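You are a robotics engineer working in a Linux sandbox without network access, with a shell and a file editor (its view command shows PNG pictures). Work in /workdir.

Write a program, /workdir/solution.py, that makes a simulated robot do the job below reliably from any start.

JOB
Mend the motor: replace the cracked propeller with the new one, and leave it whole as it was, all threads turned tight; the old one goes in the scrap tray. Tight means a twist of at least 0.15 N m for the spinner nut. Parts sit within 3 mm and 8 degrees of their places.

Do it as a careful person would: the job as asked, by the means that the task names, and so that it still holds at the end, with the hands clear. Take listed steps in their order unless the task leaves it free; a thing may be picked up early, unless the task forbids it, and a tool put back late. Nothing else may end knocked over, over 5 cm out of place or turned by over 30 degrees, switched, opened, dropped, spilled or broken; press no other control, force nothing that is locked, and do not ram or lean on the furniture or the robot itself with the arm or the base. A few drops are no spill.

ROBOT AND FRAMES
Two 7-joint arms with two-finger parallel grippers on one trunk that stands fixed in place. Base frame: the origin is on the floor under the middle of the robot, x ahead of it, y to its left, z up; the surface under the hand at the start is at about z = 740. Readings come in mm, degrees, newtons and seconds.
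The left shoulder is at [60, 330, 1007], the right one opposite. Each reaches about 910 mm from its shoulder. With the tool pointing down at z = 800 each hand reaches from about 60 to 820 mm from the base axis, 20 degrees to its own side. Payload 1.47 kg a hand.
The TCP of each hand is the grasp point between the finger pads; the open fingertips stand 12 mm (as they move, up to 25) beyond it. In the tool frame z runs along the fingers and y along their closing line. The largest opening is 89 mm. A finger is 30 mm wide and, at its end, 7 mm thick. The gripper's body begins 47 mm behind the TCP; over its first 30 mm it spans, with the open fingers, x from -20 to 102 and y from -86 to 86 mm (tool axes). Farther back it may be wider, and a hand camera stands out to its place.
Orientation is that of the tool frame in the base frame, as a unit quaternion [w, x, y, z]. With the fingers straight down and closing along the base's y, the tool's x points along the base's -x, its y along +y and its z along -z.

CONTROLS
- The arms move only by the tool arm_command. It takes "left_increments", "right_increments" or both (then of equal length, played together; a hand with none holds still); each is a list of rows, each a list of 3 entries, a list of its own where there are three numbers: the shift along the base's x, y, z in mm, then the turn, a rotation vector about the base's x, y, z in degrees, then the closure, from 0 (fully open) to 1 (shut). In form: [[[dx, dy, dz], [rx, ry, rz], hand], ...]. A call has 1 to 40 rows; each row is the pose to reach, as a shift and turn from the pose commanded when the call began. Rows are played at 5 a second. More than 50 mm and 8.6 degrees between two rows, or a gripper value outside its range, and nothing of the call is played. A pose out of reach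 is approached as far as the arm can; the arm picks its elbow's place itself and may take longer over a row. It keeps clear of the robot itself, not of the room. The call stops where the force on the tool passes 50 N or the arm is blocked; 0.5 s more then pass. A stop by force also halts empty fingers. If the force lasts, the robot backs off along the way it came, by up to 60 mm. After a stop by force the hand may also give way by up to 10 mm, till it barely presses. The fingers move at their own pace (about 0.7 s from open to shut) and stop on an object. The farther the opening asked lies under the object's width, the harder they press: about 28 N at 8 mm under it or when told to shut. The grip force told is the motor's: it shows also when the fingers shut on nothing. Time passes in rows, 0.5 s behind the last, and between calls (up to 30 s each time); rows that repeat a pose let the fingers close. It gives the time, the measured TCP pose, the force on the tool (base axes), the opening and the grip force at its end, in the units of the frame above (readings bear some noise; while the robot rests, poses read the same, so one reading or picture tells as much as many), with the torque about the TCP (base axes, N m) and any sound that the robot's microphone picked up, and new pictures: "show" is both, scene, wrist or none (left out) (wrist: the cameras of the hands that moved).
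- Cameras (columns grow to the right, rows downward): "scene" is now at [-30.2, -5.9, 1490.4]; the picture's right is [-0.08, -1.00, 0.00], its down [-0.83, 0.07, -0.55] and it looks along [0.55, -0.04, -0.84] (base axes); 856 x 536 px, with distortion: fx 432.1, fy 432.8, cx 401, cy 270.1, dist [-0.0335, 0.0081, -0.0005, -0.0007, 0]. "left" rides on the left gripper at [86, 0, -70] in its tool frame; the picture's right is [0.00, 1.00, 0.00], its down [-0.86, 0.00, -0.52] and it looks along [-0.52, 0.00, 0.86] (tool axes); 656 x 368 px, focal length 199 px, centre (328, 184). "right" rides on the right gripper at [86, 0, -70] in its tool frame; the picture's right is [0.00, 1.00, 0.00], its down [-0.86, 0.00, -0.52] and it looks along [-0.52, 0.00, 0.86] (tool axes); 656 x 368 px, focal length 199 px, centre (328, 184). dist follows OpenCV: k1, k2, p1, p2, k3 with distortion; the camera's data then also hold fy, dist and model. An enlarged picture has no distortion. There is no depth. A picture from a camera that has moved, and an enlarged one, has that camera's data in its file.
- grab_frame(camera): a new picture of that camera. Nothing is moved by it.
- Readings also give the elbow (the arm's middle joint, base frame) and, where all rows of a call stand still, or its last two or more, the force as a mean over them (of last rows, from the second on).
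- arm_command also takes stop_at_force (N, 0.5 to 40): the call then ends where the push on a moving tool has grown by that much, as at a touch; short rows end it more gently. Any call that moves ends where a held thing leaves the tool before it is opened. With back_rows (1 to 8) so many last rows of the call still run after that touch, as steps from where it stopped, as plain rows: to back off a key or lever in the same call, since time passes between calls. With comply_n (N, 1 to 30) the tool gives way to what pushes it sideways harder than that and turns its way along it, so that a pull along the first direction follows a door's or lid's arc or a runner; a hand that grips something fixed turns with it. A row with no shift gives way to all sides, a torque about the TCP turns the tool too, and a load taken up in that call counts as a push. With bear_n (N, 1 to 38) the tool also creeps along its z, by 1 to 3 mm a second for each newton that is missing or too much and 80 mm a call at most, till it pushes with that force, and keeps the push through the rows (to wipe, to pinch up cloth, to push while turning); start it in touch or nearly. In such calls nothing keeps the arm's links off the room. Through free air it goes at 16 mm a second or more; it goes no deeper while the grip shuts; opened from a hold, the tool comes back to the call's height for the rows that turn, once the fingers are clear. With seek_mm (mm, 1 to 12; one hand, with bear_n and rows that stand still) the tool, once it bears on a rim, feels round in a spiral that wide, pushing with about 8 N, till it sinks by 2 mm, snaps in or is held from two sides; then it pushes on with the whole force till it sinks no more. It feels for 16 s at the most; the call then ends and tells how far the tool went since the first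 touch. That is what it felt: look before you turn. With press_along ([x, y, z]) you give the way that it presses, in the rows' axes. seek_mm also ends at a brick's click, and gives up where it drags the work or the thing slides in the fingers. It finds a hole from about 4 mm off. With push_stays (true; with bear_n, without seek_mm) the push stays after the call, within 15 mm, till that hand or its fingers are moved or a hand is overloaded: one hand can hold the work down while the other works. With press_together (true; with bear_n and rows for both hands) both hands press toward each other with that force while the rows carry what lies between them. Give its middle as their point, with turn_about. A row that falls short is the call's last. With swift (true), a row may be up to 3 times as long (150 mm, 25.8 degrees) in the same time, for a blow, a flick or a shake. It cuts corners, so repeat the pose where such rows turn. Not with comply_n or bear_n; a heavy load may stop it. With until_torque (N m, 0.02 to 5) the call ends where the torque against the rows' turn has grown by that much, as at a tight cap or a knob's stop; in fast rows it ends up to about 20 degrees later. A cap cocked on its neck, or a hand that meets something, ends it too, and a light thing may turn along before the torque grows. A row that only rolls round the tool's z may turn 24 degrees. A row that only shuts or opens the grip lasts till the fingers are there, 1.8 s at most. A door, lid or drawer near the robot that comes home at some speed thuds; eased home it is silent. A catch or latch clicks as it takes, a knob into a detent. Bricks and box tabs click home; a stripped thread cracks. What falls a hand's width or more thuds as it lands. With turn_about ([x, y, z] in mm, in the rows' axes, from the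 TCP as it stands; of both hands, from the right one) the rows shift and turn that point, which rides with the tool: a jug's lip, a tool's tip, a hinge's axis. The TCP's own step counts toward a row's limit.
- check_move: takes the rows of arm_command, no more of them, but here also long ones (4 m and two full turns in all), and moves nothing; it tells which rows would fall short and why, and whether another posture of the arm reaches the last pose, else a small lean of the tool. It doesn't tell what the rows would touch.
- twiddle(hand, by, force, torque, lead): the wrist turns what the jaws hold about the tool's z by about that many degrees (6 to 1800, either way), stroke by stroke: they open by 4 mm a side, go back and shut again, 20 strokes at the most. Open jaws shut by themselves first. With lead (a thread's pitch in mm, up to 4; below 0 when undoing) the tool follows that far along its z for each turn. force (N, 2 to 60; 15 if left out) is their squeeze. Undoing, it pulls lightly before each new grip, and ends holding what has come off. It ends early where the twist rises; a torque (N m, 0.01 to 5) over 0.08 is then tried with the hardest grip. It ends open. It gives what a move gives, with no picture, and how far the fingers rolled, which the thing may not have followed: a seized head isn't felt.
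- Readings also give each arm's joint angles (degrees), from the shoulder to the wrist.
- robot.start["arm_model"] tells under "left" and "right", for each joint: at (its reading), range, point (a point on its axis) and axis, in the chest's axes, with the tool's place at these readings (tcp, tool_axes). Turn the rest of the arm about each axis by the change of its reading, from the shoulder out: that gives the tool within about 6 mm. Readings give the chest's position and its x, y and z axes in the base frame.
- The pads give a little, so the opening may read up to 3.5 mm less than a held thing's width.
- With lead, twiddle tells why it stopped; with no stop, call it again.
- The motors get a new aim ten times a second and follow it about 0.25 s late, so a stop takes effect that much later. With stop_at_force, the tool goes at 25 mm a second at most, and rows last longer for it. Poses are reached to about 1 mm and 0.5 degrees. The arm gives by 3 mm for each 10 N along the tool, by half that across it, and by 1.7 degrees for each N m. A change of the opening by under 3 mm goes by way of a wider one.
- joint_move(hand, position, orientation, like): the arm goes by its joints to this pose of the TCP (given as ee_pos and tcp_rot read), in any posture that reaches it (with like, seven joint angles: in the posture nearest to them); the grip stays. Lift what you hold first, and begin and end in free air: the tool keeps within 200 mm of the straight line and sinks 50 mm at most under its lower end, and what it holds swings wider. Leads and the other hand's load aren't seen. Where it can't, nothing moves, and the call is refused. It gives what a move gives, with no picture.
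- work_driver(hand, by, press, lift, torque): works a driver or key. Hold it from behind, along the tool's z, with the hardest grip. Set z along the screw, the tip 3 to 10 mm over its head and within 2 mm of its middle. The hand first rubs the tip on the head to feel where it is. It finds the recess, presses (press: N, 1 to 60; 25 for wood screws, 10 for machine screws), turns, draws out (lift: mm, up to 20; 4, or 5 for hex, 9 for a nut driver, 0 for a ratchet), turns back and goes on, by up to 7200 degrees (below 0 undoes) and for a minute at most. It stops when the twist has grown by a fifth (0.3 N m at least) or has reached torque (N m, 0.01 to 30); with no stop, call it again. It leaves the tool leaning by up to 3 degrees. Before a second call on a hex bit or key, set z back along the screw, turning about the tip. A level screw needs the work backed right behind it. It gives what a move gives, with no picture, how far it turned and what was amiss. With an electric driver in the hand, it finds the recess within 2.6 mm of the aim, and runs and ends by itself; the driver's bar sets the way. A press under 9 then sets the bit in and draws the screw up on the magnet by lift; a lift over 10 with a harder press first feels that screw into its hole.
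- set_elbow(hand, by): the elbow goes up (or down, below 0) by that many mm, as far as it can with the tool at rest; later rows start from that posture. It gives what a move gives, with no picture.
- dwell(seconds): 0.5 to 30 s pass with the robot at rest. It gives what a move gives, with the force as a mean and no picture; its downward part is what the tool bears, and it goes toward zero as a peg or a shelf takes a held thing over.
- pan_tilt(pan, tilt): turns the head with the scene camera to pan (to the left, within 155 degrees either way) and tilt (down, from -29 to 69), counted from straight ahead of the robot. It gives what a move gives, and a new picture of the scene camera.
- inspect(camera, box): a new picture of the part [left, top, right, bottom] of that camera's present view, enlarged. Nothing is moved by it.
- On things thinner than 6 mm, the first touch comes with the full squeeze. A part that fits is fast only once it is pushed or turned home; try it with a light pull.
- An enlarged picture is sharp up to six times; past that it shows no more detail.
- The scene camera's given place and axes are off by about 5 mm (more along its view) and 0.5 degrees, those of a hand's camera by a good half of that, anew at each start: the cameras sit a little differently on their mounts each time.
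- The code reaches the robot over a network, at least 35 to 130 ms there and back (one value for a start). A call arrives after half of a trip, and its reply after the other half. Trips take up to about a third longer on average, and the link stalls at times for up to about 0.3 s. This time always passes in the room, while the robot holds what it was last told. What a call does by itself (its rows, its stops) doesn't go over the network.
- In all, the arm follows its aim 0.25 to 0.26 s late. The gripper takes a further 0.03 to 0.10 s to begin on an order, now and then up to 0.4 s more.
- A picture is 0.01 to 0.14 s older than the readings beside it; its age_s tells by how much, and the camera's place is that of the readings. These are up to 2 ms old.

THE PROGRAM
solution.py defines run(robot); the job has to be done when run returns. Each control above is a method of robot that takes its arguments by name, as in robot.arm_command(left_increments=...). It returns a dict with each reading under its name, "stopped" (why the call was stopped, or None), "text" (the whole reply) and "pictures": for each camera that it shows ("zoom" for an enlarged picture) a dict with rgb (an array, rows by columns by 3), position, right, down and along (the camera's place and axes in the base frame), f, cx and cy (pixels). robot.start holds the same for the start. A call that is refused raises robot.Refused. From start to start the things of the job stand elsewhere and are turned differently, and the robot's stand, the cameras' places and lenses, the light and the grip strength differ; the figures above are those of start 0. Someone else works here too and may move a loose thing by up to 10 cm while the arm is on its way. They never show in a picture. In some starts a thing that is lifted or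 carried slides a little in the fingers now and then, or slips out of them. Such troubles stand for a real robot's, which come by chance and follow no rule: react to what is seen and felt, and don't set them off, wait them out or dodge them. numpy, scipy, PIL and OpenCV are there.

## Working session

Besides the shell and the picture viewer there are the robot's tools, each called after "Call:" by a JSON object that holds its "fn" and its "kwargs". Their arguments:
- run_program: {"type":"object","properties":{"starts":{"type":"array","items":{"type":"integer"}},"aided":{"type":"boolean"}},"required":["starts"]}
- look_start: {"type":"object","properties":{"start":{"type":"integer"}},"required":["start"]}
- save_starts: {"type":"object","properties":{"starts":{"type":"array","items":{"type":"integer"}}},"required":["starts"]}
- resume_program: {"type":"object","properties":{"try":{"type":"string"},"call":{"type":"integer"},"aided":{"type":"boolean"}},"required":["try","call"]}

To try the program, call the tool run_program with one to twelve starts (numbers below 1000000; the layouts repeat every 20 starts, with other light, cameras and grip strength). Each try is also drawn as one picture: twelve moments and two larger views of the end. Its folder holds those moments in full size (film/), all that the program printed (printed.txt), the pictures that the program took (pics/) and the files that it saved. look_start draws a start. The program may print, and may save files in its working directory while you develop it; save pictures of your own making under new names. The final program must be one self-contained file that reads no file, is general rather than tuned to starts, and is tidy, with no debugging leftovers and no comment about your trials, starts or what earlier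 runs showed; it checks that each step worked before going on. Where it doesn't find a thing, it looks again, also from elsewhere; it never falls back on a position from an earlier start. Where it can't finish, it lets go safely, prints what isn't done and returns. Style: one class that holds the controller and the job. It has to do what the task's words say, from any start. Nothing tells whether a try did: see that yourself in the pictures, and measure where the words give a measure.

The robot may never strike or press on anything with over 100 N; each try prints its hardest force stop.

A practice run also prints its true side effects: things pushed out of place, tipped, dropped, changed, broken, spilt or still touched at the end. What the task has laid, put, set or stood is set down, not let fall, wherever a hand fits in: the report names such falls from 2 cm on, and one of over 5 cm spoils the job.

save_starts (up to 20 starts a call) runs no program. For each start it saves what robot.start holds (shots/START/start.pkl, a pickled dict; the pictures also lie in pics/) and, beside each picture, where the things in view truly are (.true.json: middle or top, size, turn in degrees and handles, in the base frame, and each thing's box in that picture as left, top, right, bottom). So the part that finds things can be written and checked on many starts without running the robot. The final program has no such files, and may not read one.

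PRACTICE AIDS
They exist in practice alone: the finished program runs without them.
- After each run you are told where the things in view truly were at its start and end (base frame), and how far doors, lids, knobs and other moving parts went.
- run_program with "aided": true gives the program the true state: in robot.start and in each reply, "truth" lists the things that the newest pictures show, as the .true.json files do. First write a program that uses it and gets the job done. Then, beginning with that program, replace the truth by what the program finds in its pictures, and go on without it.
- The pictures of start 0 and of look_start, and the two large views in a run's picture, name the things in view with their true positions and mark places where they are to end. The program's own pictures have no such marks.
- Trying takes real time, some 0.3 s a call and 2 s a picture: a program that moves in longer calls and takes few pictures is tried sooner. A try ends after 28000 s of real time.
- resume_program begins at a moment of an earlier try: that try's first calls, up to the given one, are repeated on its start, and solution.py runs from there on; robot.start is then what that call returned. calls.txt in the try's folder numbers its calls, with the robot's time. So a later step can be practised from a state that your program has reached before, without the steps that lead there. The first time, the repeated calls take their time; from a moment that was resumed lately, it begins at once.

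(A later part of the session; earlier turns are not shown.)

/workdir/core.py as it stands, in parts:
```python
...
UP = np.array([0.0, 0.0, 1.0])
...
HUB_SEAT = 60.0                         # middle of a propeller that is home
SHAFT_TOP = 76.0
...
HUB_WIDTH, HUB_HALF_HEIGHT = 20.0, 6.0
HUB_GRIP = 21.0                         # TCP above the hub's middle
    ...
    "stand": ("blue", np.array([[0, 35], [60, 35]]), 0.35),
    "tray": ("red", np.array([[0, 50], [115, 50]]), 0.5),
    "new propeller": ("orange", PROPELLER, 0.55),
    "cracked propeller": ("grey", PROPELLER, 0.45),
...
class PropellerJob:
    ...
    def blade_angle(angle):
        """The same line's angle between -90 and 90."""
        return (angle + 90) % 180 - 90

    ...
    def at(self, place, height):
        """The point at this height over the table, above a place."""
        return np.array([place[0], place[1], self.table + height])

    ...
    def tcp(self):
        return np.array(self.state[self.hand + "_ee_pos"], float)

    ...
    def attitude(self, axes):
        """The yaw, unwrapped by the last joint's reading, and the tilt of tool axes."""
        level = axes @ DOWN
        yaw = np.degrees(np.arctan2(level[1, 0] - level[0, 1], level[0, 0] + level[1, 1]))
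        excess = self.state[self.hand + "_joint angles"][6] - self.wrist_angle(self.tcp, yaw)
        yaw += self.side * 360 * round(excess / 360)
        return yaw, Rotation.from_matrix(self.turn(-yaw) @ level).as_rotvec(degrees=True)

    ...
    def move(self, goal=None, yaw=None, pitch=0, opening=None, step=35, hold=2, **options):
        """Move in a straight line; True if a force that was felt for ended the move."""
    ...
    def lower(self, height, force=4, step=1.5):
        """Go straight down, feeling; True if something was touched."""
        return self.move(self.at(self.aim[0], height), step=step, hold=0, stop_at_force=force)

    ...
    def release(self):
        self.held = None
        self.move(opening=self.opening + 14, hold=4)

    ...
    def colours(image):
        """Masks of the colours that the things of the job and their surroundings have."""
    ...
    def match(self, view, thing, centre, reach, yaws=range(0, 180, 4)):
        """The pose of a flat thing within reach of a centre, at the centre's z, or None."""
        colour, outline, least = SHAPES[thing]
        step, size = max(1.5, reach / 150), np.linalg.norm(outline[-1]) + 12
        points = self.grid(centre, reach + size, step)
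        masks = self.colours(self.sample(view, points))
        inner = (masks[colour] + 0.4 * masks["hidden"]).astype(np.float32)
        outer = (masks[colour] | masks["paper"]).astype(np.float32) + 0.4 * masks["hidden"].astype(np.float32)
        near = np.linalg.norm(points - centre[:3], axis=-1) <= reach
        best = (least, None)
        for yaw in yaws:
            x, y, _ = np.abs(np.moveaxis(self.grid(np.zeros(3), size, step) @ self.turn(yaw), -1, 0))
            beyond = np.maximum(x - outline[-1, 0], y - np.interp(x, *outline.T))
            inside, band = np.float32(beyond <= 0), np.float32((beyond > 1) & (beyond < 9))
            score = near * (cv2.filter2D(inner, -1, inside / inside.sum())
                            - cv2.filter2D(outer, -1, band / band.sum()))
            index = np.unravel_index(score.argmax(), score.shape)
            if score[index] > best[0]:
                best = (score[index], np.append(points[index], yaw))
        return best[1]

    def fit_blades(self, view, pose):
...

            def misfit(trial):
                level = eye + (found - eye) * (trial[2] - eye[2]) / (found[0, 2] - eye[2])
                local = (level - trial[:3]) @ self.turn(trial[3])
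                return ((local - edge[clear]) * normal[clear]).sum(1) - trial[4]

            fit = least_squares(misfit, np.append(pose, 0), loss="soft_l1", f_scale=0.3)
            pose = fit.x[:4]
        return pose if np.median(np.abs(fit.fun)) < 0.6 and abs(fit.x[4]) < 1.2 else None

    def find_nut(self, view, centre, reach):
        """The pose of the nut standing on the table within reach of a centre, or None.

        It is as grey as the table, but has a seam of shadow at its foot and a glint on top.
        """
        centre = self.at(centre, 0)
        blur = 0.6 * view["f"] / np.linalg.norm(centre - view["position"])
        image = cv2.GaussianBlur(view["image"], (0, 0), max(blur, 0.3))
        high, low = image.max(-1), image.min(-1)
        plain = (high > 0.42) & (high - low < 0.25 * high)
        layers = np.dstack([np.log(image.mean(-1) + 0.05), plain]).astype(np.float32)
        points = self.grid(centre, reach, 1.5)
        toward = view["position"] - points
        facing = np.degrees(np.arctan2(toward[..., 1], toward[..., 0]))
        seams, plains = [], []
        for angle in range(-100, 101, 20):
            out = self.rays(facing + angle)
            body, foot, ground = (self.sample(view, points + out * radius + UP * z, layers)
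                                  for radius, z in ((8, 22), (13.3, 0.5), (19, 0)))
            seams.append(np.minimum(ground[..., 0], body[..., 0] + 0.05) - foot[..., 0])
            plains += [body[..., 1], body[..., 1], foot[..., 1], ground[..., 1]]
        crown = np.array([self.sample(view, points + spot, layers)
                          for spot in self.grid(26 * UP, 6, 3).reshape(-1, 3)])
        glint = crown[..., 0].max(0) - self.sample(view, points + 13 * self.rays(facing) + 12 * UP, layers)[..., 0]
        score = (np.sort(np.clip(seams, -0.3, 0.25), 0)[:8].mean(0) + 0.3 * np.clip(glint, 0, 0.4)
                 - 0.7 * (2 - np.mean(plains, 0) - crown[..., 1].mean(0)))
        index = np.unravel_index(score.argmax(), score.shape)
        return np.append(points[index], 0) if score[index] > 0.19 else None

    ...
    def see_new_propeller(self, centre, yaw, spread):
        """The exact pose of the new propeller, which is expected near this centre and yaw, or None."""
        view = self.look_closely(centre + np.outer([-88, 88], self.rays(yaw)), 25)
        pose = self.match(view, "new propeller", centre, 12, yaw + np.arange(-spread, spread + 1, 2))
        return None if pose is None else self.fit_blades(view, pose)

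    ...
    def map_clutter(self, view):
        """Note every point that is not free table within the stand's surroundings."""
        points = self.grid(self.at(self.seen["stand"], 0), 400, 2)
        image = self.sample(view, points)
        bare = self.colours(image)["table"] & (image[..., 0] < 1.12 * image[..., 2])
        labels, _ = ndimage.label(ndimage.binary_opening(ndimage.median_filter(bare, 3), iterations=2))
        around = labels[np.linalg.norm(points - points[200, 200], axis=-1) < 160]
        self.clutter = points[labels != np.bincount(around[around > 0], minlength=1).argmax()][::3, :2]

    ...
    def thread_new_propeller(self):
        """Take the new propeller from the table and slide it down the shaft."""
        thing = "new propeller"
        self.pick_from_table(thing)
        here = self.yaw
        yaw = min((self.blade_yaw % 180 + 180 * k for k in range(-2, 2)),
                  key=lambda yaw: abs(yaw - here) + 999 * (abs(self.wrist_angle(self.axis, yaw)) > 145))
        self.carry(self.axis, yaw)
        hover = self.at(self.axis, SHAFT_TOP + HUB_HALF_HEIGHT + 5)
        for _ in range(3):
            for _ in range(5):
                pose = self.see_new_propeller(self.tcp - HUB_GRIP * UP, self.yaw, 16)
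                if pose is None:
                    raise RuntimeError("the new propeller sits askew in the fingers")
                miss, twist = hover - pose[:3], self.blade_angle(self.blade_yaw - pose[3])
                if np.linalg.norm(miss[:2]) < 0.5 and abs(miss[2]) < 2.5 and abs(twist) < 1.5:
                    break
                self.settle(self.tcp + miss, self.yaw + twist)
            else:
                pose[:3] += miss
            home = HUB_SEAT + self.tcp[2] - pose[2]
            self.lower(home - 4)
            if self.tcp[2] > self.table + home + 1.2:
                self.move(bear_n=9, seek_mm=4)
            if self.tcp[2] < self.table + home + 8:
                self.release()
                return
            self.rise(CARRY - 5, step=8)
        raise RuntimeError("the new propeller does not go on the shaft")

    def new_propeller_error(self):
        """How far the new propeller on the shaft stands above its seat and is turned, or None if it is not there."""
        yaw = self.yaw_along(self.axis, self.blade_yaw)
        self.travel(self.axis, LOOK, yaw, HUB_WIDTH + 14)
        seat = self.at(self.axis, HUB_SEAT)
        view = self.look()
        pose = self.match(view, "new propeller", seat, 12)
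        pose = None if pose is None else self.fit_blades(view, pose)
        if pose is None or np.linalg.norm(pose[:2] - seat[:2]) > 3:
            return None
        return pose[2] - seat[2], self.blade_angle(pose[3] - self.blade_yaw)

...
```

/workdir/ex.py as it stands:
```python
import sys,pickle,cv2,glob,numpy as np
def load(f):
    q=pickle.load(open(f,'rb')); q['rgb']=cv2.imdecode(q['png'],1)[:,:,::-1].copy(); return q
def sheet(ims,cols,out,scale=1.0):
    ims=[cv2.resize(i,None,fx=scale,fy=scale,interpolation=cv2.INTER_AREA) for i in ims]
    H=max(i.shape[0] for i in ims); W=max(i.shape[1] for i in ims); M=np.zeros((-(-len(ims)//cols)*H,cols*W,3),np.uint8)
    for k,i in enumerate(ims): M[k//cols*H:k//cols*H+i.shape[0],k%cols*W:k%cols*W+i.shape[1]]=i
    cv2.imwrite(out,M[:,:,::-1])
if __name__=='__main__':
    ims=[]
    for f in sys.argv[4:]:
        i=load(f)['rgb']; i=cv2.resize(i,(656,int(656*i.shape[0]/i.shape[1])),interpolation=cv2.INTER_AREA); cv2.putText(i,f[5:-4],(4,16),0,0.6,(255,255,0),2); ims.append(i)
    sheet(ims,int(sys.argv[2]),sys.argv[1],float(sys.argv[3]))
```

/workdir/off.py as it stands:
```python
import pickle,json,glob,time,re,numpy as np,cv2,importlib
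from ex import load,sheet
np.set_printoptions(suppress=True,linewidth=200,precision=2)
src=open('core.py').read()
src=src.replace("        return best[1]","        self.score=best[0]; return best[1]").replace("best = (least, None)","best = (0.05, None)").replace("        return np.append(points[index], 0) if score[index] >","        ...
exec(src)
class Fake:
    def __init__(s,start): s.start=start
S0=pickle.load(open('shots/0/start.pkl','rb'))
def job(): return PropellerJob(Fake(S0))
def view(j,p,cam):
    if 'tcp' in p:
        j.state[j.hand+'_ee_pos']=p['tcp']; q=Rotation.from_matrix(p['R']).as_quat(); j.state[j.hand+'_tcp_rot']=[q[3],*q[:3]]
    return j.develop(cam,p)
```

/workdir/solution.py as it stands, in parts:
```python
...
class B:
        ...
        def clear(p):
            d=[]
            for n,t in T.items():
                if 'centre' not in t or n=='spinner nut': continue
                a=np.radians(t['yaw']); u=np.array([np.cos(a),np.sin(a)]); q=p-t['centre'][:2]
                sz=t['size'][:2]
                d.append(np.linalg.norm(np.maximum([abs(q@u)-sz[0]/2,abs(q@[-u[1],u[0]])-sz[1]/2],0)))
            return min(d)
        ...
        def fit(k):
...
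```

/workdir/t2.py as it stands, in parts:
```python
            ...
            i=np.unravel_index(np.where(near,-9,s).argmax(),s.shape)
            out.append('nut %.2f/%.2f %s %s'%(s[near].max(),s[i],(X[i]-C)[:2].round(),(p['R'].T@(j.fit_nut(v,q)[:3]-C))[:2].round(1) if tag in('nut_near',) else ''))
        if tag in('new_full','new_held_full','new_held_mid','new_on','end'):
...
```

View /workdir/tmp/a.png

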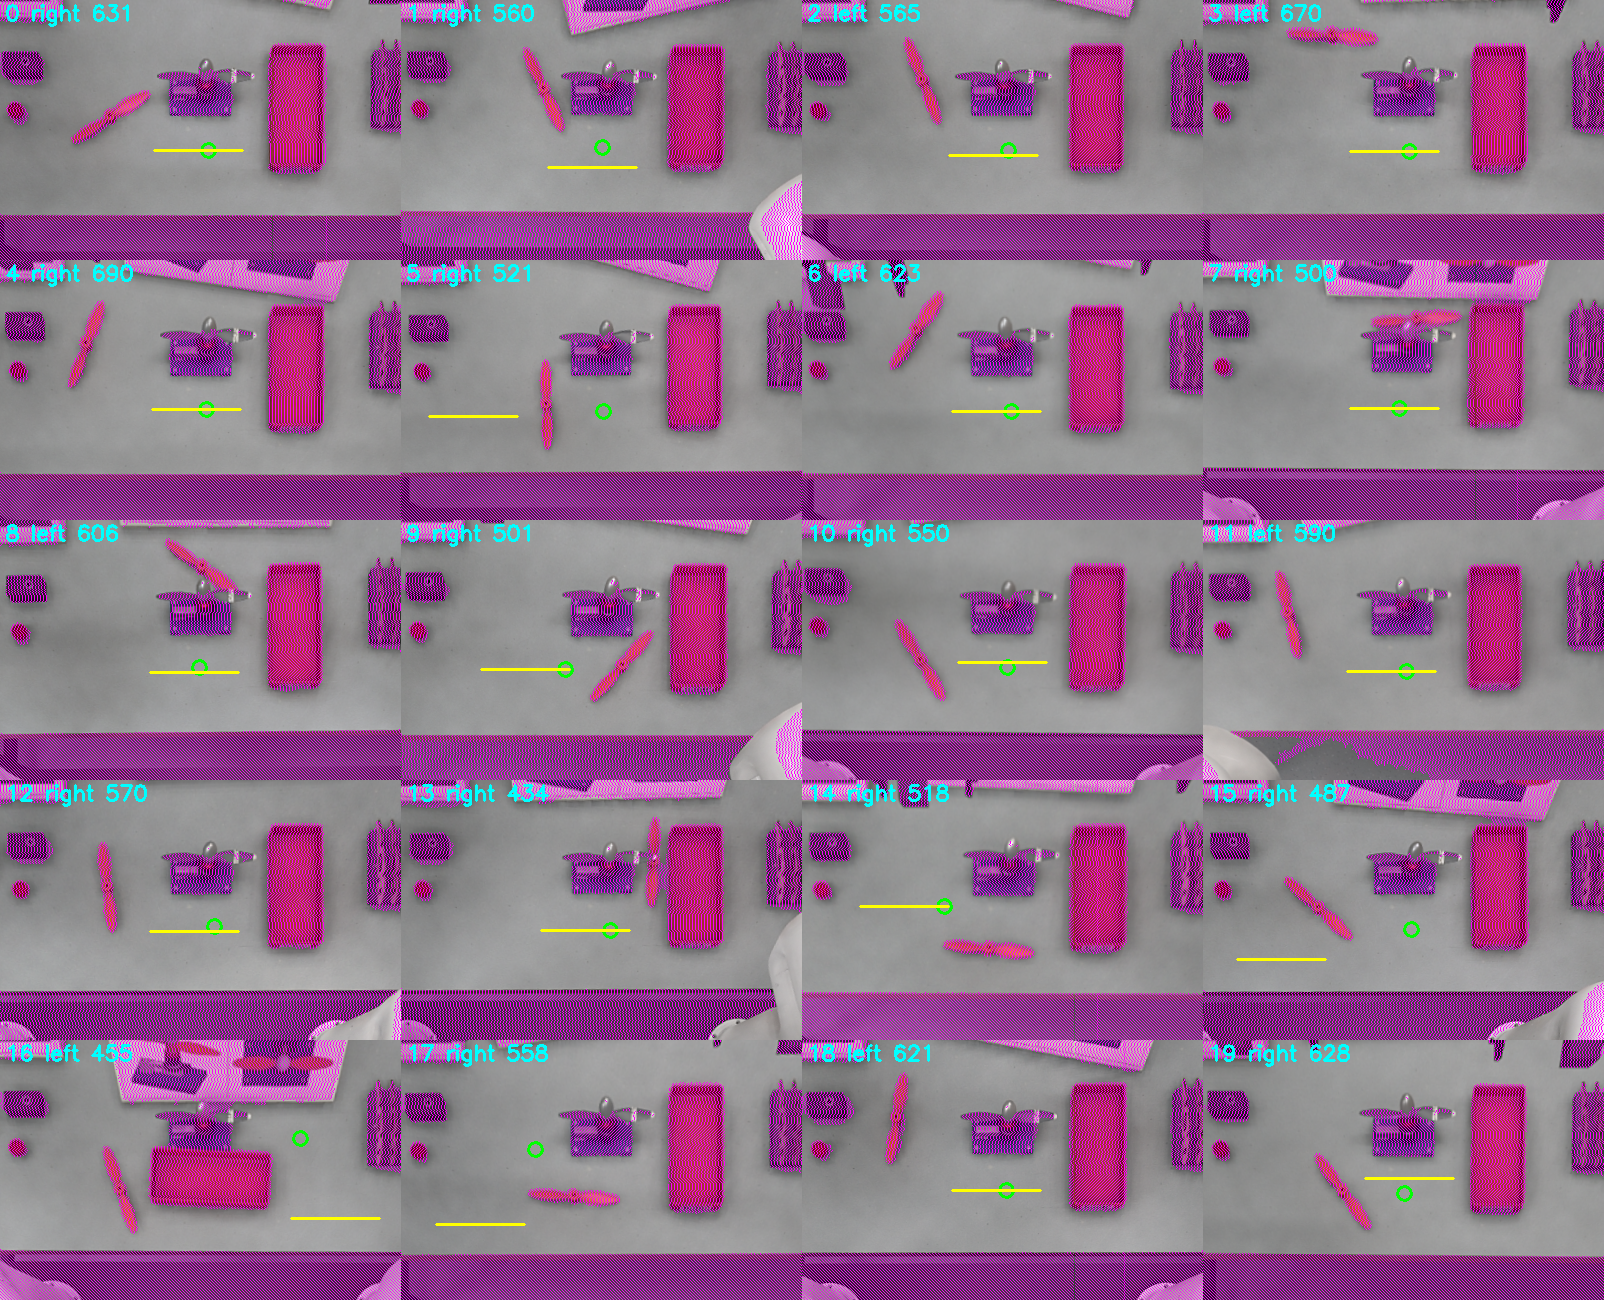

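```bash
cd /workdir && python3 - <<'EOF'
s=open('core.py').read()
s=s.replace('''        outer = (masks[colour] | masks["paper"]).astype(np.float32) + 0.4 * masks["hidden"].astype(np.float32)
''','''        outer = inner + ndimage.binary_opening(masks["paper"], iterations=round(5 / step))
''')
open('core.py','w').write(s)
t=open('t2.py').read()
t=t.replace("if tag in('nut_near',) else","if tag in('nut_near',) and q is not None else")
open('t2.py','w').write(t)
EOF
python3 t2.py
```

```text
scene
   nut 0.28/0.32 [ 416. -128.]  | nut 0.25/0.21 [ 303. -132.]  | nut 0.29/0.21 [380. -32.]  | nut 0.28/0.20 [ 268. -174.]  | nut 0.24/0.21 [ 282. -176.]  | nut 0.26/0.21 [237. 386.]  | nut 0.30/0.19 [ 278. -159.]  | nut 0.26/0.31 [ 376. -147.]  | nut 0.25/0.19 [268. -18.]  | nut 0.30/0.20 [ 256. -345.]  | nut 0.31/0.20 [ 270. -246.] 
nut_table
   nut 0.33/0.06 [-12. -26.]  | nut 0.30/0.07 [ -9. -27.]  | nut 0.34/0.09 [ 15. -24.]  | nut 0.32/0.07 [-21.  20.]  | nut 0.32/0.05 [-22.  18.]  | nut 0.30/0.07 [-12. -26.]  | nut 0.30/0.05 [-21.  20.]  | nut 0.31/0.07 [-12. -26.]  | nut 0.29/0.06 [-22.  18.]  | nut 0.34/0.08 [ 15. -24.] 
tray
   0.56 [-1.5  0.  13. ] -90.0 | 0.57 [-1.5  0.  13. ] -90.0 | 0.50 [-1.5 -1.5 13. ] -90.0 | 0.55 [-1.5  0.  13. ] -90.0 | 0.54 [-1.5  0.  13. ] -90.0 | 0.49 [ 3.  0. 13.] -90.0 | 0.51 [ 4.5 -1.5 13. ] -90.0 | 0.52 [-1.5  0.  13. ] -90.0 | 0.52 [ 3.  0. 13.] -90.0 | 0.52 [-1.5  0.  13. ] -90.0
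tray_done
   nut 0.35/0.15 [58. 75.]  | nut 0.32/0.13 [58. 75.]  | nut 0.34/0.25 [ 78. 108.]  | nut 0.31/0.17 [ 64. 134.]  | nut 0.34/0.12 [60. 78.]  | nut 0.32/0.16 [-14. 118.]  | nut 0.34/0.18 [58. 75.]  | nut 0.35/0.15 [58. 76.]  | nut 0.32/0.09 [58. 76.]  | nut 0.35/0.15 [57. -4.] 
old in tray
   0.75 [-3.  0. -4.] 1.0 | 0.73 [-3.  0. -4.] 0.0 | 0.77 [-3.  0. -4.] -1.0 | 0.81 [-3.  0. -4.] -1.0 | 0.81 [-3.  0. -4.] 0.0 | 0.65 [-4.5  0.  -4. ] -2.0 | 0.80 [-3.  0. -4.] 0.0 | 0.73 [-3.  0. -4.] -1.0 | 0.69 [-3.  0. -4.] 0.0 | 0.79 [-1.5  0.  -4. ] 0.0
old scene
   0.62 [-225.6  502.6   -4. ] 89.0 | 0.66 [15.6  0.8 -4. ] 0.0 | 0.63 [-8.8 -0.6 -4. ] -1.0 | 0.67 [  41.8 -185.8   -4. ] 7.0 | 0.64 [  33.8 -158.8   -4. ] 0.0 | 0.64 [ 1.6 -2.8 -4. ] 2.0 | 0.72 [  30. -150.   -4.] 0.0 | 0.61 [ -4.4 -16.8  -4. ] -1.0 | 0.67 [  39.8 -159.2   -4. ] 0.0 | 0.65 [ 0.2 -7.4 -4. ] 0.0 | 0.65 [ 0.2 -7.4 -4. ] 0.0
new_full
   0.92 [-0.  -0.4 -0.6] 0.3 [ 0.1  -0.09  1.  ] | 0.89 [-0.4 -0.2 -1. ] 0.4 [ 0.1  -0.21  1.  ] | 0.97 [-0.2 -0.  -0.4] 0.1 [ 0.1  -0.12  1.  ] | 0.93 [ 0.3  0.3 -0.1] 0.1 [ 0.1  -0.06  1.  ] | 0.89 [-0.2  0.5 -0.9] 0.3 [ 0.12 -0.2   1.  ] | 0.91 [ 0.4 -0.1  0.3] 0.5 [ 0.12 -0.1   1.  ] | 0.88 [-0.3 -0.  -0.6] 0.1 [ 0.11 -0.14  1.  ] | 0.88 [-0.4 -1.  -1.2] 0.3 [ 0.1  -0.21  1.  ] | 0.92 [ 0.3  0.4 -1.3] 0.4 [ 0.13 -0.22  1.  ] | 0.93 [ 0.7  0.  -2. ] -0.1 [ 0.08 -0.28  1.  ] | 0.88 [ -0.3  -2.5 -19.6] -0.9 [0.21 0.4  1.  ] | 0.89 [ -0.6  -0.6 -18.6] -0.2 [0.29 0.4  1.  ]
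new_held_full
   0.85 [ 0.2 -0.2 -0.1] 0.6 [ 0.18 -0.22  1.  ] | 0.80 [ 0.2 -0.4  0.3] 0.6 [ 0.15 -0.05  1.  ] | 0.78 [-0.3 -0.8 -0.2] -0.0 [0.16 0.05 1.  ] | 0.78 [-0.  -0.2  1.4] 0.2 [ 0.17 -0.1   0.99] | 0.77 [-1.   0.1  0.1] 0.2 [ 0.19 -0.04  0.99] | 0.80 [0.3 0.1 1.5] 0.8 [ 0.16 -0.12  0.99] | 0.76 [-0.4  0.5  0.1] 0.5 [ 0.18 -0.07  0.99] | 0.83 [-0.1 -0.3  0.9] 0.7 [ 0.18 -0.03  1.  ] | 0.79 [ 0.4 -0.2  0.6] 0.3 [ 0.21 -0.11  0.99] | 0.72 [-0.2 -2.  -0.9] -0.2 [0.22 0.73 0.72]
new_held_mid
   0.84 [ 0.2  0.  -0. ] 0.6 [ 0.17 -0.23  1.  ] | 0.80 [ 0.1 -0.3  0.4] 0.6 [ 0.16 -0.05  1.  ] | 0.78 [-0.3 -0.5 -0. ] -0.0 [ 0.18 -0.01  1.  ] | 0.78 [-0.  -0.3  1.4] 0.2 [ 0.18 -0.1   0.99] | 0.76 [-1.   0.   0.2] 0.2 [ 0.17 -0.03  0.99] | 0.80 [0.3 0.1 1.5] 0.8 [ 0.17 -0.13  1.  ] | 0.75 [-0.4  0.5  0.3] 0.5 [ 0.18 -0.06  0.99] | 0.83 [-0.1 -0.3  1. ] 0.7 [ 0.16 -0.02  0.99] | 0.79 [ 0.4 -0.1  0.8] 0.3 [ 0.23 -0.13  0.99] | 0.72 [-0.2 -2.  -1. ] -0.2 [0.24 0.76 0.72]
new_on
   0.84 [0.1 0.6 0.3] 0.4 [ 0.15 -0.08  0.86] | 0.78 [-0.7  0.5  1. ] 0.5 [ 0.16 -0.14  0.86] | 0.75 [ 0.  -0.1  0.9] -0.1 [ 0.16 -0.1   0.84] | 0.84 [-0.1 -0.5  1.1] 0.5 [ 0.16 -0.02  0.86] | 0.77 [-0.9  0.1  0.5] 0.5 [ 0.16 -0.07  0.84] | 0.81 [-0.2  0.5  1.5] 0.1 [ 0.16 -0.08  0.82] | 0.78 [-0.2  0.   0.6] 0.4 [ 0.16 -0.06  0.84] | 0.80 [ 0.4 -0.3  1.5] 0.6 [ 0.13 -0.1   0.85] | 0.80 [0.2 0.2 0.1] -0.2 [ 0.2  -0.09  0.85] | 0.79 [-0.5  0.4  0.9] 0.3 [ 0.14 -0.13  0.84]
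nut_full
   nut 0.31/0.05 [ 21. -20.]  | nut 0.31/0.10 [28. -9.]  | nut 0.30/0.11 [ 26. -12.]  | nut 0.33/0.07 [51. 74.]  | nut 0.32/0.09 [ 56. -58.]  | nut 0.29/0.12 [98. 76.]  | nut 0.31/0.08 [ 56. -60.]  | nut 0.31/0.08 [ 27. -10.]  | nut 0.31/0.10 [ 56. -58.]  | nut 0.30/0.04 [-22. -18.]  | nut 0.32/0.10 [28. -3.] 
nut_near
   nut 0.36/0.09 [28. -3.] [0.1 0.5] | nut 0.36/0.13 [28. -3.] [-0.1  0.4] | nut 0.33/0.07 [28. -4.] [-0.2 -0.2] | nut 0.35/0.08 [-8. 27.] [-0.7 -0.2] | nut 0.36/0.11 [-8. 27.] [0. 0.] | nut 0.34/0.13 [28. -3.] [-0.5  0.1] | nut 0.36/0.09 [-12.  26.] [-0.7  0.6] | nut 0.34/0.06 [28. -3.] [-0.7  0.1] | nut -0.55/0.10 [ 60. -39.]  | nut 0.36/0.09 [-8. 27.] [-0.2 -0.1] | nut 0.34/0.07 [27.  8.] [-0.1 -0.2]
end
   0.69 [0.1 0.6 0.6] 0.4 [ 0.14 -0.09  0.84] | 0.64 [ -0.6 -13.  -13.5] 0.8 [0.34 0.51 0.96] | 0.61 [ 0.  -0.1  0.9] -0.1 [ 0.11 -0.08  0.81] | 0.70 [-0.2 -0.3  1. ] 0.4 [0.15 0.01 0.85] | 0.64 [-0.6 -0.3  0.5] 0.5 [ 0.14 -0.06  0.82] | 0.66 [-0.2  0.4  1.3] 0.1 [ 0.13 -0.05  0.8 ] | 0.63 [-0.4 -0.   0.5] 0.4 [ 0.14 -0.05  0.82] | 0.64 [ 0.2 -0.3  1.3] 0.6 [ 0.14 -0.1   0.82] | 0.66 [ 0.1 -0.2  0.5] -0.2 [ 0.16 -0.08  0.82] | 0.66 [-0.1  0.4  1. ] 0.3 [ 0.13 -0.12  0.82]
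old_look
   0.66 [ 0.  -1.5  0. ] 2.0 | 0.68 [ 0.  -1.5  0. ] -2.0 | 0.62 [0. 3. 0.] 2.0 | 0.68 [0. 3. 0.] 2.0 | 0.69 [ 0.  -1.5  0. ] 2.0 | 0.70 [0. 3. 0.] 2.0 | 0.67 [ 0.  -1.5  0. ] 2.0 | 0.67 [0.  1.5 0. ] 2.0 | 0.67 [ 0.  -1.5  0. ] 2.0
```

```bash
cd /workdir && ls runs/013*/d*new_full.pkl; python3 ex.py tmp/a.png 3 0.9 runs/013_start[89]/d*new_full.pkl runs/013_start9/d*new_held_full.pkl runs/013_start7/d*nut_near.pkl; grep -E "MOVED|HELD new" runs/013_start9/log.txt | cut -c1-150
```

```text
runs/013_start0/d023_new_full.pkl
runs/013_start1/d023_new_full.pkl
runs/013_start2/d023_new_full.pkl
runs/013_start3/d023_new_full.pkl
runs/013_start5/d023_new_full.pkl
runs/013_start6/d023_new_full.pkl
runs/013_start7/d023_new_full.pkl
runs/013_start8/d023_new_full.pkl
runs/013_start9/d023_new_full.pkl
runs/013_start9/d031_new_full.pkl
runs/013_start9/d032_new_full.pkl
HELD new0 new propeller [61.7 -3.3 21.7] dyaw -2.1 tilt 23 open 7.5 25.4 [371.0, -111.0, 750.0]
MOVED new propeller [395.0, -397.0, 957.0] [397.0, -408.0, 754.0]
HELD new0 new propeller [ 0.3 -0.3 20.8] dyaw -1.0 tilt 9 open 19.9 24.9 [397.0, -408.0, 754.0]
HELD new1 new propeller [ 0.3 -0.3 21.3] dyaw -1.0 tilt 9 open 19.9 24.8 [398.0, -407.0, 832.0]
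HELD new2 new propeller [-0.2 -0.2 20.4] dyaw -1.2 tilt 9 open 19.9 24.5 [515.0, -121.0, 834.0]
HELD new3 new propeller [ 0.5  0.1 21.1] dyaw -1.2 tilt 9 open 19.9 24.4 [515.0, -119.0, 824.0]
HELD new4 new propeller [ 0.2  0.2 20.8] dyaw -0.7 tilt 9 open 19.9 24.6 [515.0, -120.0, 811.0]
HELD new5 new propeller [ 0.2  0.2 20.4] dyaw -0.7 tilt 4 open 19.9 25.2 [515.0, -120.0, 801.0]
```

View /workdir/tmp/a.png

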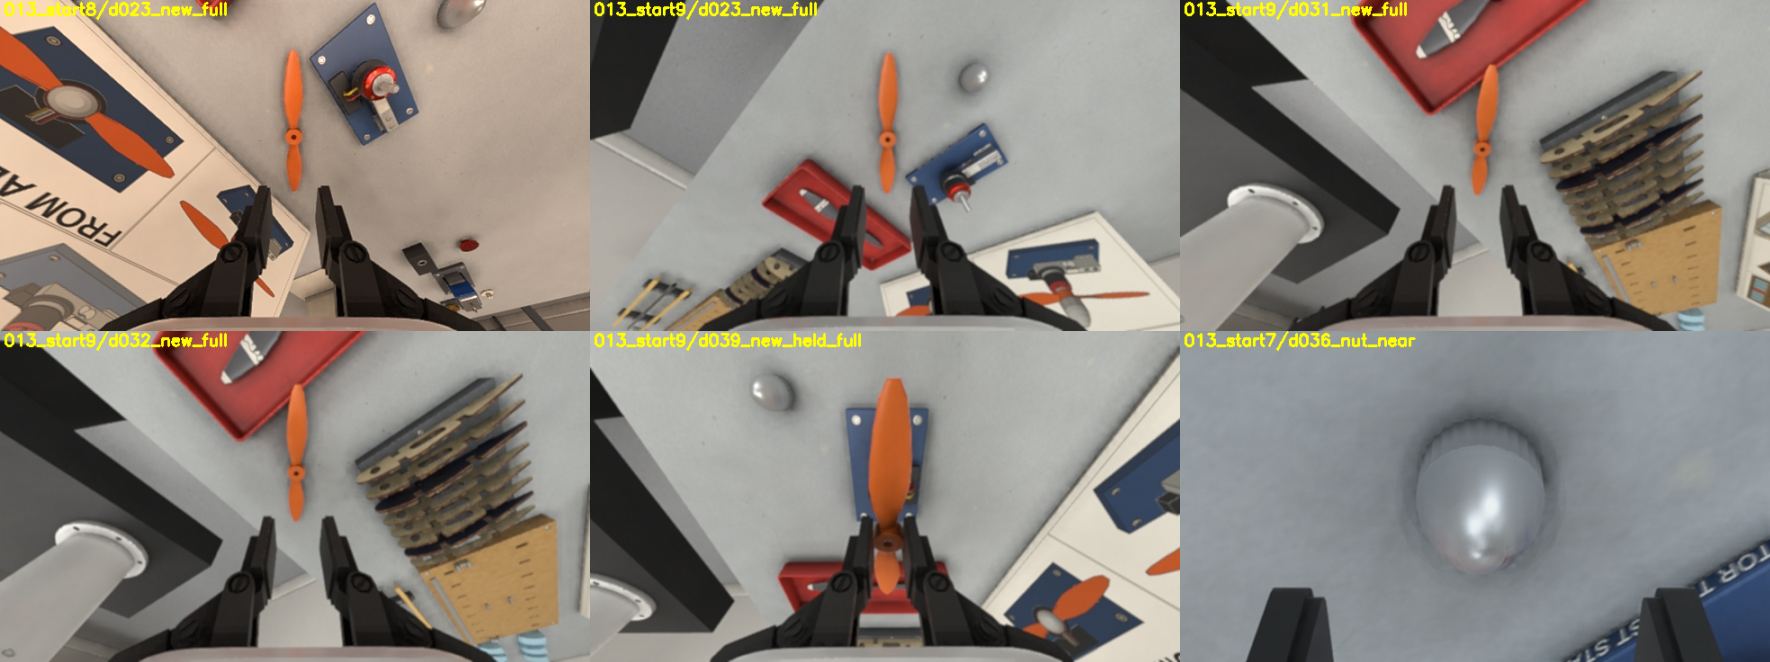

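```bash
cd /workdir && python3 - <<'EOF'
s=open('core.py').read()
def rep(a,b):
    global s
    assert s.count(a)==1,(a,s.count(a)); s=s.replace(a,b)
rep('[115, 50]]), 0.5)','[115, 50]]), 0.3)')
rep('PROPELLER, 0.55)','PROPELLER, 0.5)')
a=s.index('        hover = self.at(self.axis, SHAFT_TOP'); b=s.index('    def new_propeller_error')
s=s[:a]+'''        home = HUB_SEAT + HUB_GRIP
        hover = SHAFT_TOP + HUB_HALF_HEIGHT + HUB_GRIP + 6
        self.move(self.at(self.axis, hover), yaw)
        for _ in range(3):
            for _ in range(4):
                pose = self.see_new_propeller(self.tcp - HUB_GRIP * UP, self.yaw, 16)
                if pose is None or abs(self.tcp[2] - HUB_GRIP - pose[2]) > 7:
                    raise RuntimeError("the new propeller sits askew in the fingers")
                miss, twist = self.axis[:2] - pose[:2], self.blade_angle(self.blade_yaw - pose[3])
                if np.linalg.norm(miss) < 0.6 and abs(twist) < 1.5:
                    break
                self.move(self.at(self.aim[0][:2] + miss, hover), self.yaw + twist)
            self.lower(home - 8)
            if self.tcp[2] > self.table + home + 1.2:
                self.move(bear_n=9, seek_mm=4)
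            if self.tcp[2] < self.table + home + 8:
                self.release()
                return
            self.move(self.at(self.aim[0], hover), step=8)
        raise RuntimeError("the new propeller does not go on the shaft")

'''+s[b:]
rep('''        bare = self.colours(image)["table"] & (image[..., 0] < 1.12 * image[..., 2])
''','''        bare = self.colours(image)["table"]
''')
open('core.py','w').write(s)
EOF
cat > dev_wrap.py <<'EOF'


import pickle, time
LOG=open('log.txt','w')
np.set_printoptions(suppress=True,linewidth=200,precision=2)
def log(*a): _print(*a,file=LOG,flush=True)
_print=print
def print(*a): _print(*a); log('PRINT',*a)
NAMES={'nut':'spinner nut','tray':'scrap tray','stand':'spinner nut'}
class Dev(PropellerJob):
    n=0; k=0; truth={}; tag=''
    def call(s,control,**a):
        s.k+=1
        try: r=super().call(control,**a)
        except s.robot.Refused as e: log('REFUSED',control,e); raise
        for o in r.get('truth') or []: s.truth[o['name']]=o
        if control in('grab_frame','inspect'): return r
        h=s.hand; y,t=s.attitude(s.axes)
        ex=[l[:420] for l in r['text'].split('\n') if l and not l.startswith(('left_','right_','t:','chest','head pan','truth')) and 'joints allow' not in l]
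        log('#%d'%s.k,control if control!='arm_command' else 'mv',{k:v for k,v in a.items() if 'incr' not in k and k not in('hand','position','orientation','like')} or '',h[0],r.get('t'),s.tcp,'y%.1f'%y,t[:2].round(1),'F',r.get(h+'_wrist_force'),'Tz',r.get(h+'_torque',[0]*3)[2],'o',s.opening,r.get(h+'_gripper_force'),'j7',s.state[h+'_joint angles'][6],ex or '')
        return r
    def develop(s,cam,p):
        s.n+=1; q=dict(p); q['png']=cv2.imencode('.png',q.pop('rgb')[:,:,::-1])[1]
        q.update(truth={o['name']:o for o in s.state.get('truth') or []},hand=s.hand,cam=cam,tcp=s.tcp,R=s.axes,mount=s.mount,shift=s.shift[cam].copy(),cast=s.cast.get(cam),opening=s.opening)
        pickle.dump(q,open('d%03d_%s.pkl'%(s.n,s.tag+('_scene' if cam=='scene' else '')),'wb'))
        log('  pic',s.n,cam,p['rgb'].shape[:2],p['f'])
        return super().develop(cam,p)
    def cmp(s,what,thing,q):
        t=s.truth.get(NAMES.get(thing,thing))
        log('  SEE',what,thing,q,'%.2f'%getattr(s,'score',0),'' if t is None else ('truth',t['centre'],t['yaw'],t['tilt']),'' if t is None or q is None else 'ERR %s %.1f'%((q[:3]-t['centre']).round(1),s.blade_angle(q[3]-t['yaw']))); return q
    def match(s,v,thing,*a): return s.cmp('match',thing,super().match(v,thing,*a))
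    def fit_blades(s,v,p): q=s.cmp('fit','new propeller',super().fit_blades(v,p)); log('     q',np.array(getattr(s,'fit',0))); return q
    def find_nut(s,*a): return s.cmp('find','nut',super().find_nut(*a))
    def fit_nut(s,*a): return s.cmp('fit','nut',super().fit_nut(*a))
    def attempt(s,step):
        s.tag=step.__name__; log('STEP',s.tag); ok=super().attempt(step)
        if s.tag=='locate_motor' and ok:
            t=s.truth.get('spinner nut'); log('AXIS',s.axis,s.blade_yaw,s.table,s.mount,s.shift[s.hand],s.shift['scene'],t and ('ERR',(s.axis-t['centre'])[:2]))
        return ok
def run(robot):
    j=Dev(robot); j.run(); j.call('grab_frame',camera='scene')
    log('END',[(n,t['centre'],t['yaw'],t['tilt']) for n,t in j.truth.items() if n in('spinner nut','new propeller','cracked propeller','scrap tray')])
EOF
cat > build.py <<'EOF'
import sys
src=open('core.py').read()
def rep(a,b):
    global src
    assert a in src,a; src=src.replace(a,b)
rep("        return best[1]","        self.score=best[0]; return best[1]")
rep("        return np.append(points[index], 0) if score[index] >","        self.score=score[index]\n        return np.append(points[index], 0) if score[index] >")
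rep("        return pose if np.median","        self.fit=(np.median(np.abs(fit.fun)),fit.x[4],clear.mean())\n        return pose if np.median")
open('solution.py','w').write(src+open('dev_wrap.py').read()+''.join(open(f).read() for f in sys.argv[1:]))
EOF
python3 build.py && python3 -c "import solution" && rm -f log.txt
```

```text
(no output)
```

Call:
{"fn": "run_program", "kwargs": {"starts": [10,16,11], "aided": true}}

```text
start 10: the program ran to its end; ended at 38 s after 21 calls; force stops 0; side effects: none; picture: runs/014_start10/film.png
truly, at the start (base frame, mm): new propeller middle [323.0, 150.0, 746.0], turned -149.0 degrees; spinner nut middle [415.0, -20.0, 822.0], turned -90.0 degrees; cracked propeller middle [415.0, -20.0, 800.0], turned -90.0 degrees; scrap top [385.0, -195.0, 744.0], turned -90.0 degrees; gear cover middle [470.0, 335.0, 751.0], turned -90.0 degrees; scrap tray middle [385.0, -195.0, 752.0], turned -90.0 degrees; servo wheel middle [385.0, 350.0, 745.0], turned -90.0 degrees; plywood rib middle [430.0, -359.0, 763.0], turned -90.0 degrees; plywood rib middle [430.0, -385.0, 763.0], turned -90.0 degrees; leaflet middle [727.0, -14.0, 873.0], turned -78.0 degrees; end rib middle [430.0, -411.0, 763.0], turned -90.0 degrees; plywood rib middle [430.0, -437.0, 763.0], turned -90.0 degrees; plywood rib middle [430.0, -463.0, 763.0], turned -90.0 degrees; leaflet middle [664.0, 470.0, 873.0], turned -90.0 degrees; plywood rib middle [430.0, -489.0, 763.0], turned -90.0 degrees
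truly, at the end (base frame, mm): new propeller middle [323.0, 150.0, 746.0], turned -149.0 degrees; spinner nut middle [415.0, -20.0, 822.0], turned -90.0 degrees; cracked propeller middle [415.0, -20.0, 800.0], turned -90.0 degrees; scrap top [385.0, -195.0, 744.0], turned -90.0 degrees; plywood rib middle [430.0, -541.0, 763.0], turned -90.0 degrees; end rib middle [430.0, -515.0, 763.0], turned -90.0 degrees; plywood rib middle [430.0, -489.0, 763.0], turned -90.0 degrees; plywood rib middle [430.0, -463.0, 763.0], turned -90.0 degrees; plywood rib middle [430.0, -437.0, 763.0], turned -90.0 degrees; end rib middle [430.0, -411.0, 763.0], turned -90.0 degrees; plywood rib middle [430.0, -385.0, 763.0], turned -90.0 degrees; plywood rib middle [430.0, -359.0, 763.0], turned -90.0 degrees; servo wheel middle [385.0, 350.0, 745.0], turned -90.0 degrees; leaflet middle [664.0, 470.0, 873.0], turned -90.0 degrees
Setback: the hand's camera does not see the stand
Setback: the hand's camera does not see the stand
Setback: the hand's camera does not see the stand
Setback: the hand's camera does not see the stand
Not done: locating the motor; taking the nut off; scrapping the cracked propeller; fitting the new propeller; screwing the nut on tight

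start 16: the program ran to its end; ended at 526 s after 132 calls; force stops 0; side effects: none; picture: runs/014_start16/film.png
truly, at the start (base frame, mm): new propeller middle [304.0, 197.0, 746.0], turned -161.0 degrees; spinner nut middle [415.0, 30.0, 822.0], turned -90.0 degrees; cracked propeller middle [415.0, 30.0, 800.0], turned -90.0 degrees; scrap top [323.0, 17.0, 744.0], turned 177.0 degrees; leaflet middle [576.0, -15.0, 873.0], turned -90.0 degrees; scrap tray middle [323.0, 17.0, 752.0], turned 177.0 degrees; plywood rib middle [430.0, -309.0, 763.0], turned -90.0 degrees; plywood rib middle [430.0, -335.0, 763.0], turned -90.0 degrees; end rib middle [430.0, -361.0, 763.0], turned -90.0 degrees; plywood rib middle [430.0, -387.0, 763.0], turned -90.0 degrees; servo wheel middle [385.0, 400.0, 745.0], turned -90.0 degrees; gear cover middle [470.0, 385.0, 751.0], turned -90.0 degrees; plywood rib middle [430.0, -413.0, 763.0], turned -90.0 degrees
truly, at the end (base frame, mm): new propeller middle [415.0, 30.0, 800.0], turned -90.0 degrees; spinner nut middle [415.0, 30.0, 822.0], turned -137.0 degrees; cracked propeller middle [320.0, 20.0, 750.0], turned -94.0 degrees; scrap top [323.0, 17.0, 744.0], turned 177.0 degrees; plywood rib middle [430.0, -491.0, 763.0], turned -90.0 degrees; end rib middle [430.0, -465.0, 763.0], turned -90.0 degrees; plywood rib middle [430.0, -439.0, 763.0], turned -90.0 degrees; plywood rib middle [430.0, -413.0, 763.0], turned -90.0 degrees; plywood rib middle [430.0, -387.0, 763.0], turned -90.0 degrees; servo wheel middle [385.0, 400.0, 745.0], turned -90.0 degrees; end rib middle [430.0, -361.0, 763.0], turned -90.0 degrees; gear cover middle [470.0, 385.0, 751.0], turned -90.0 degrees; plywood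 rib middle [430.0, -335.0, 763.0], turned -90.0 degrees; leaflet middle [663.0, 520.0, 873.0], turned -90.0 degrees; plywood rib middle [430.0, -309.0, 763.0], turned -90.0 degrees
The motor is mended.

start 11: the program ran to its end; ended at 548 s after 132 calls; force stops 0; side effects: none; picture: runs/014_start11/film.png
truly, at the start (base frame, mm): new propeller middle [519.0, 318.0, 746.0], turned 13.0 degrees; spinner nut middle [515.0, 80.0, 822.0], turned -90.0 degrees; cracked propeller middle [515.0, 80.0, 800.0], turned -90.0 degrees; scrap top [485.0, -95.0, 744.0], turned -90.0 degrees; scrap tray middle [485.0, -95.0, 752.0], turned -90.0 degrees; plywood rib middle [530.0, -259.0, 763.0], turned -90.0 degrees; servo wheel middle [485.0, 450.0, 745.0], turned -90.0 degrees; plywood rib middle [530.0, -285.0, 763.0], turned -90.0 degrees; gear cover middle [570.0, 435.0, 751.0], turned -90.0 degrees; end rib middle [530.0, -311.0, 763.0], turned -90.0 degrees; plywood rib middle [530.0, -337.0, 763.0], turned -90.0 degrees; plywood rib middle [530.0, -363.0, 763.0], turned -90.0 degrees; plywood rib middle [530.0, -389.0, 763.0], turned -90.0 degrees; end rib middle [530.0, -415.0, 763.0], turned -90.0 degrees
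truly, at the end (base frame, mm): new propeller middle [515.0, 80.0, 800.0], turned 90.0 degrees; spinner nut middle [515.0, 80.0, 822.0], turned -140.0 degrees; cracked propeller middle [482.0, -93.0, 750.0], turned 178.0 degrees; scrap top [485.0, -95.0, 744.0], turned -90.0 degrees; servo wheel middle [485.0, 450.0, 745.0], turned -90.0 degrees; plywood rib middle [530.0, -441.0, 763.0], turned -90.0 degrees; end rib middle [530.0, -415.0, 763.0], turned -90.0 degrees; plywood rib middle [530.0, -389.0, 763.0], turned -90.0 degrees; plywood rib middle [530.0, -363.0, 763.0], turned -90.0 degrees
The motor is mended.
```

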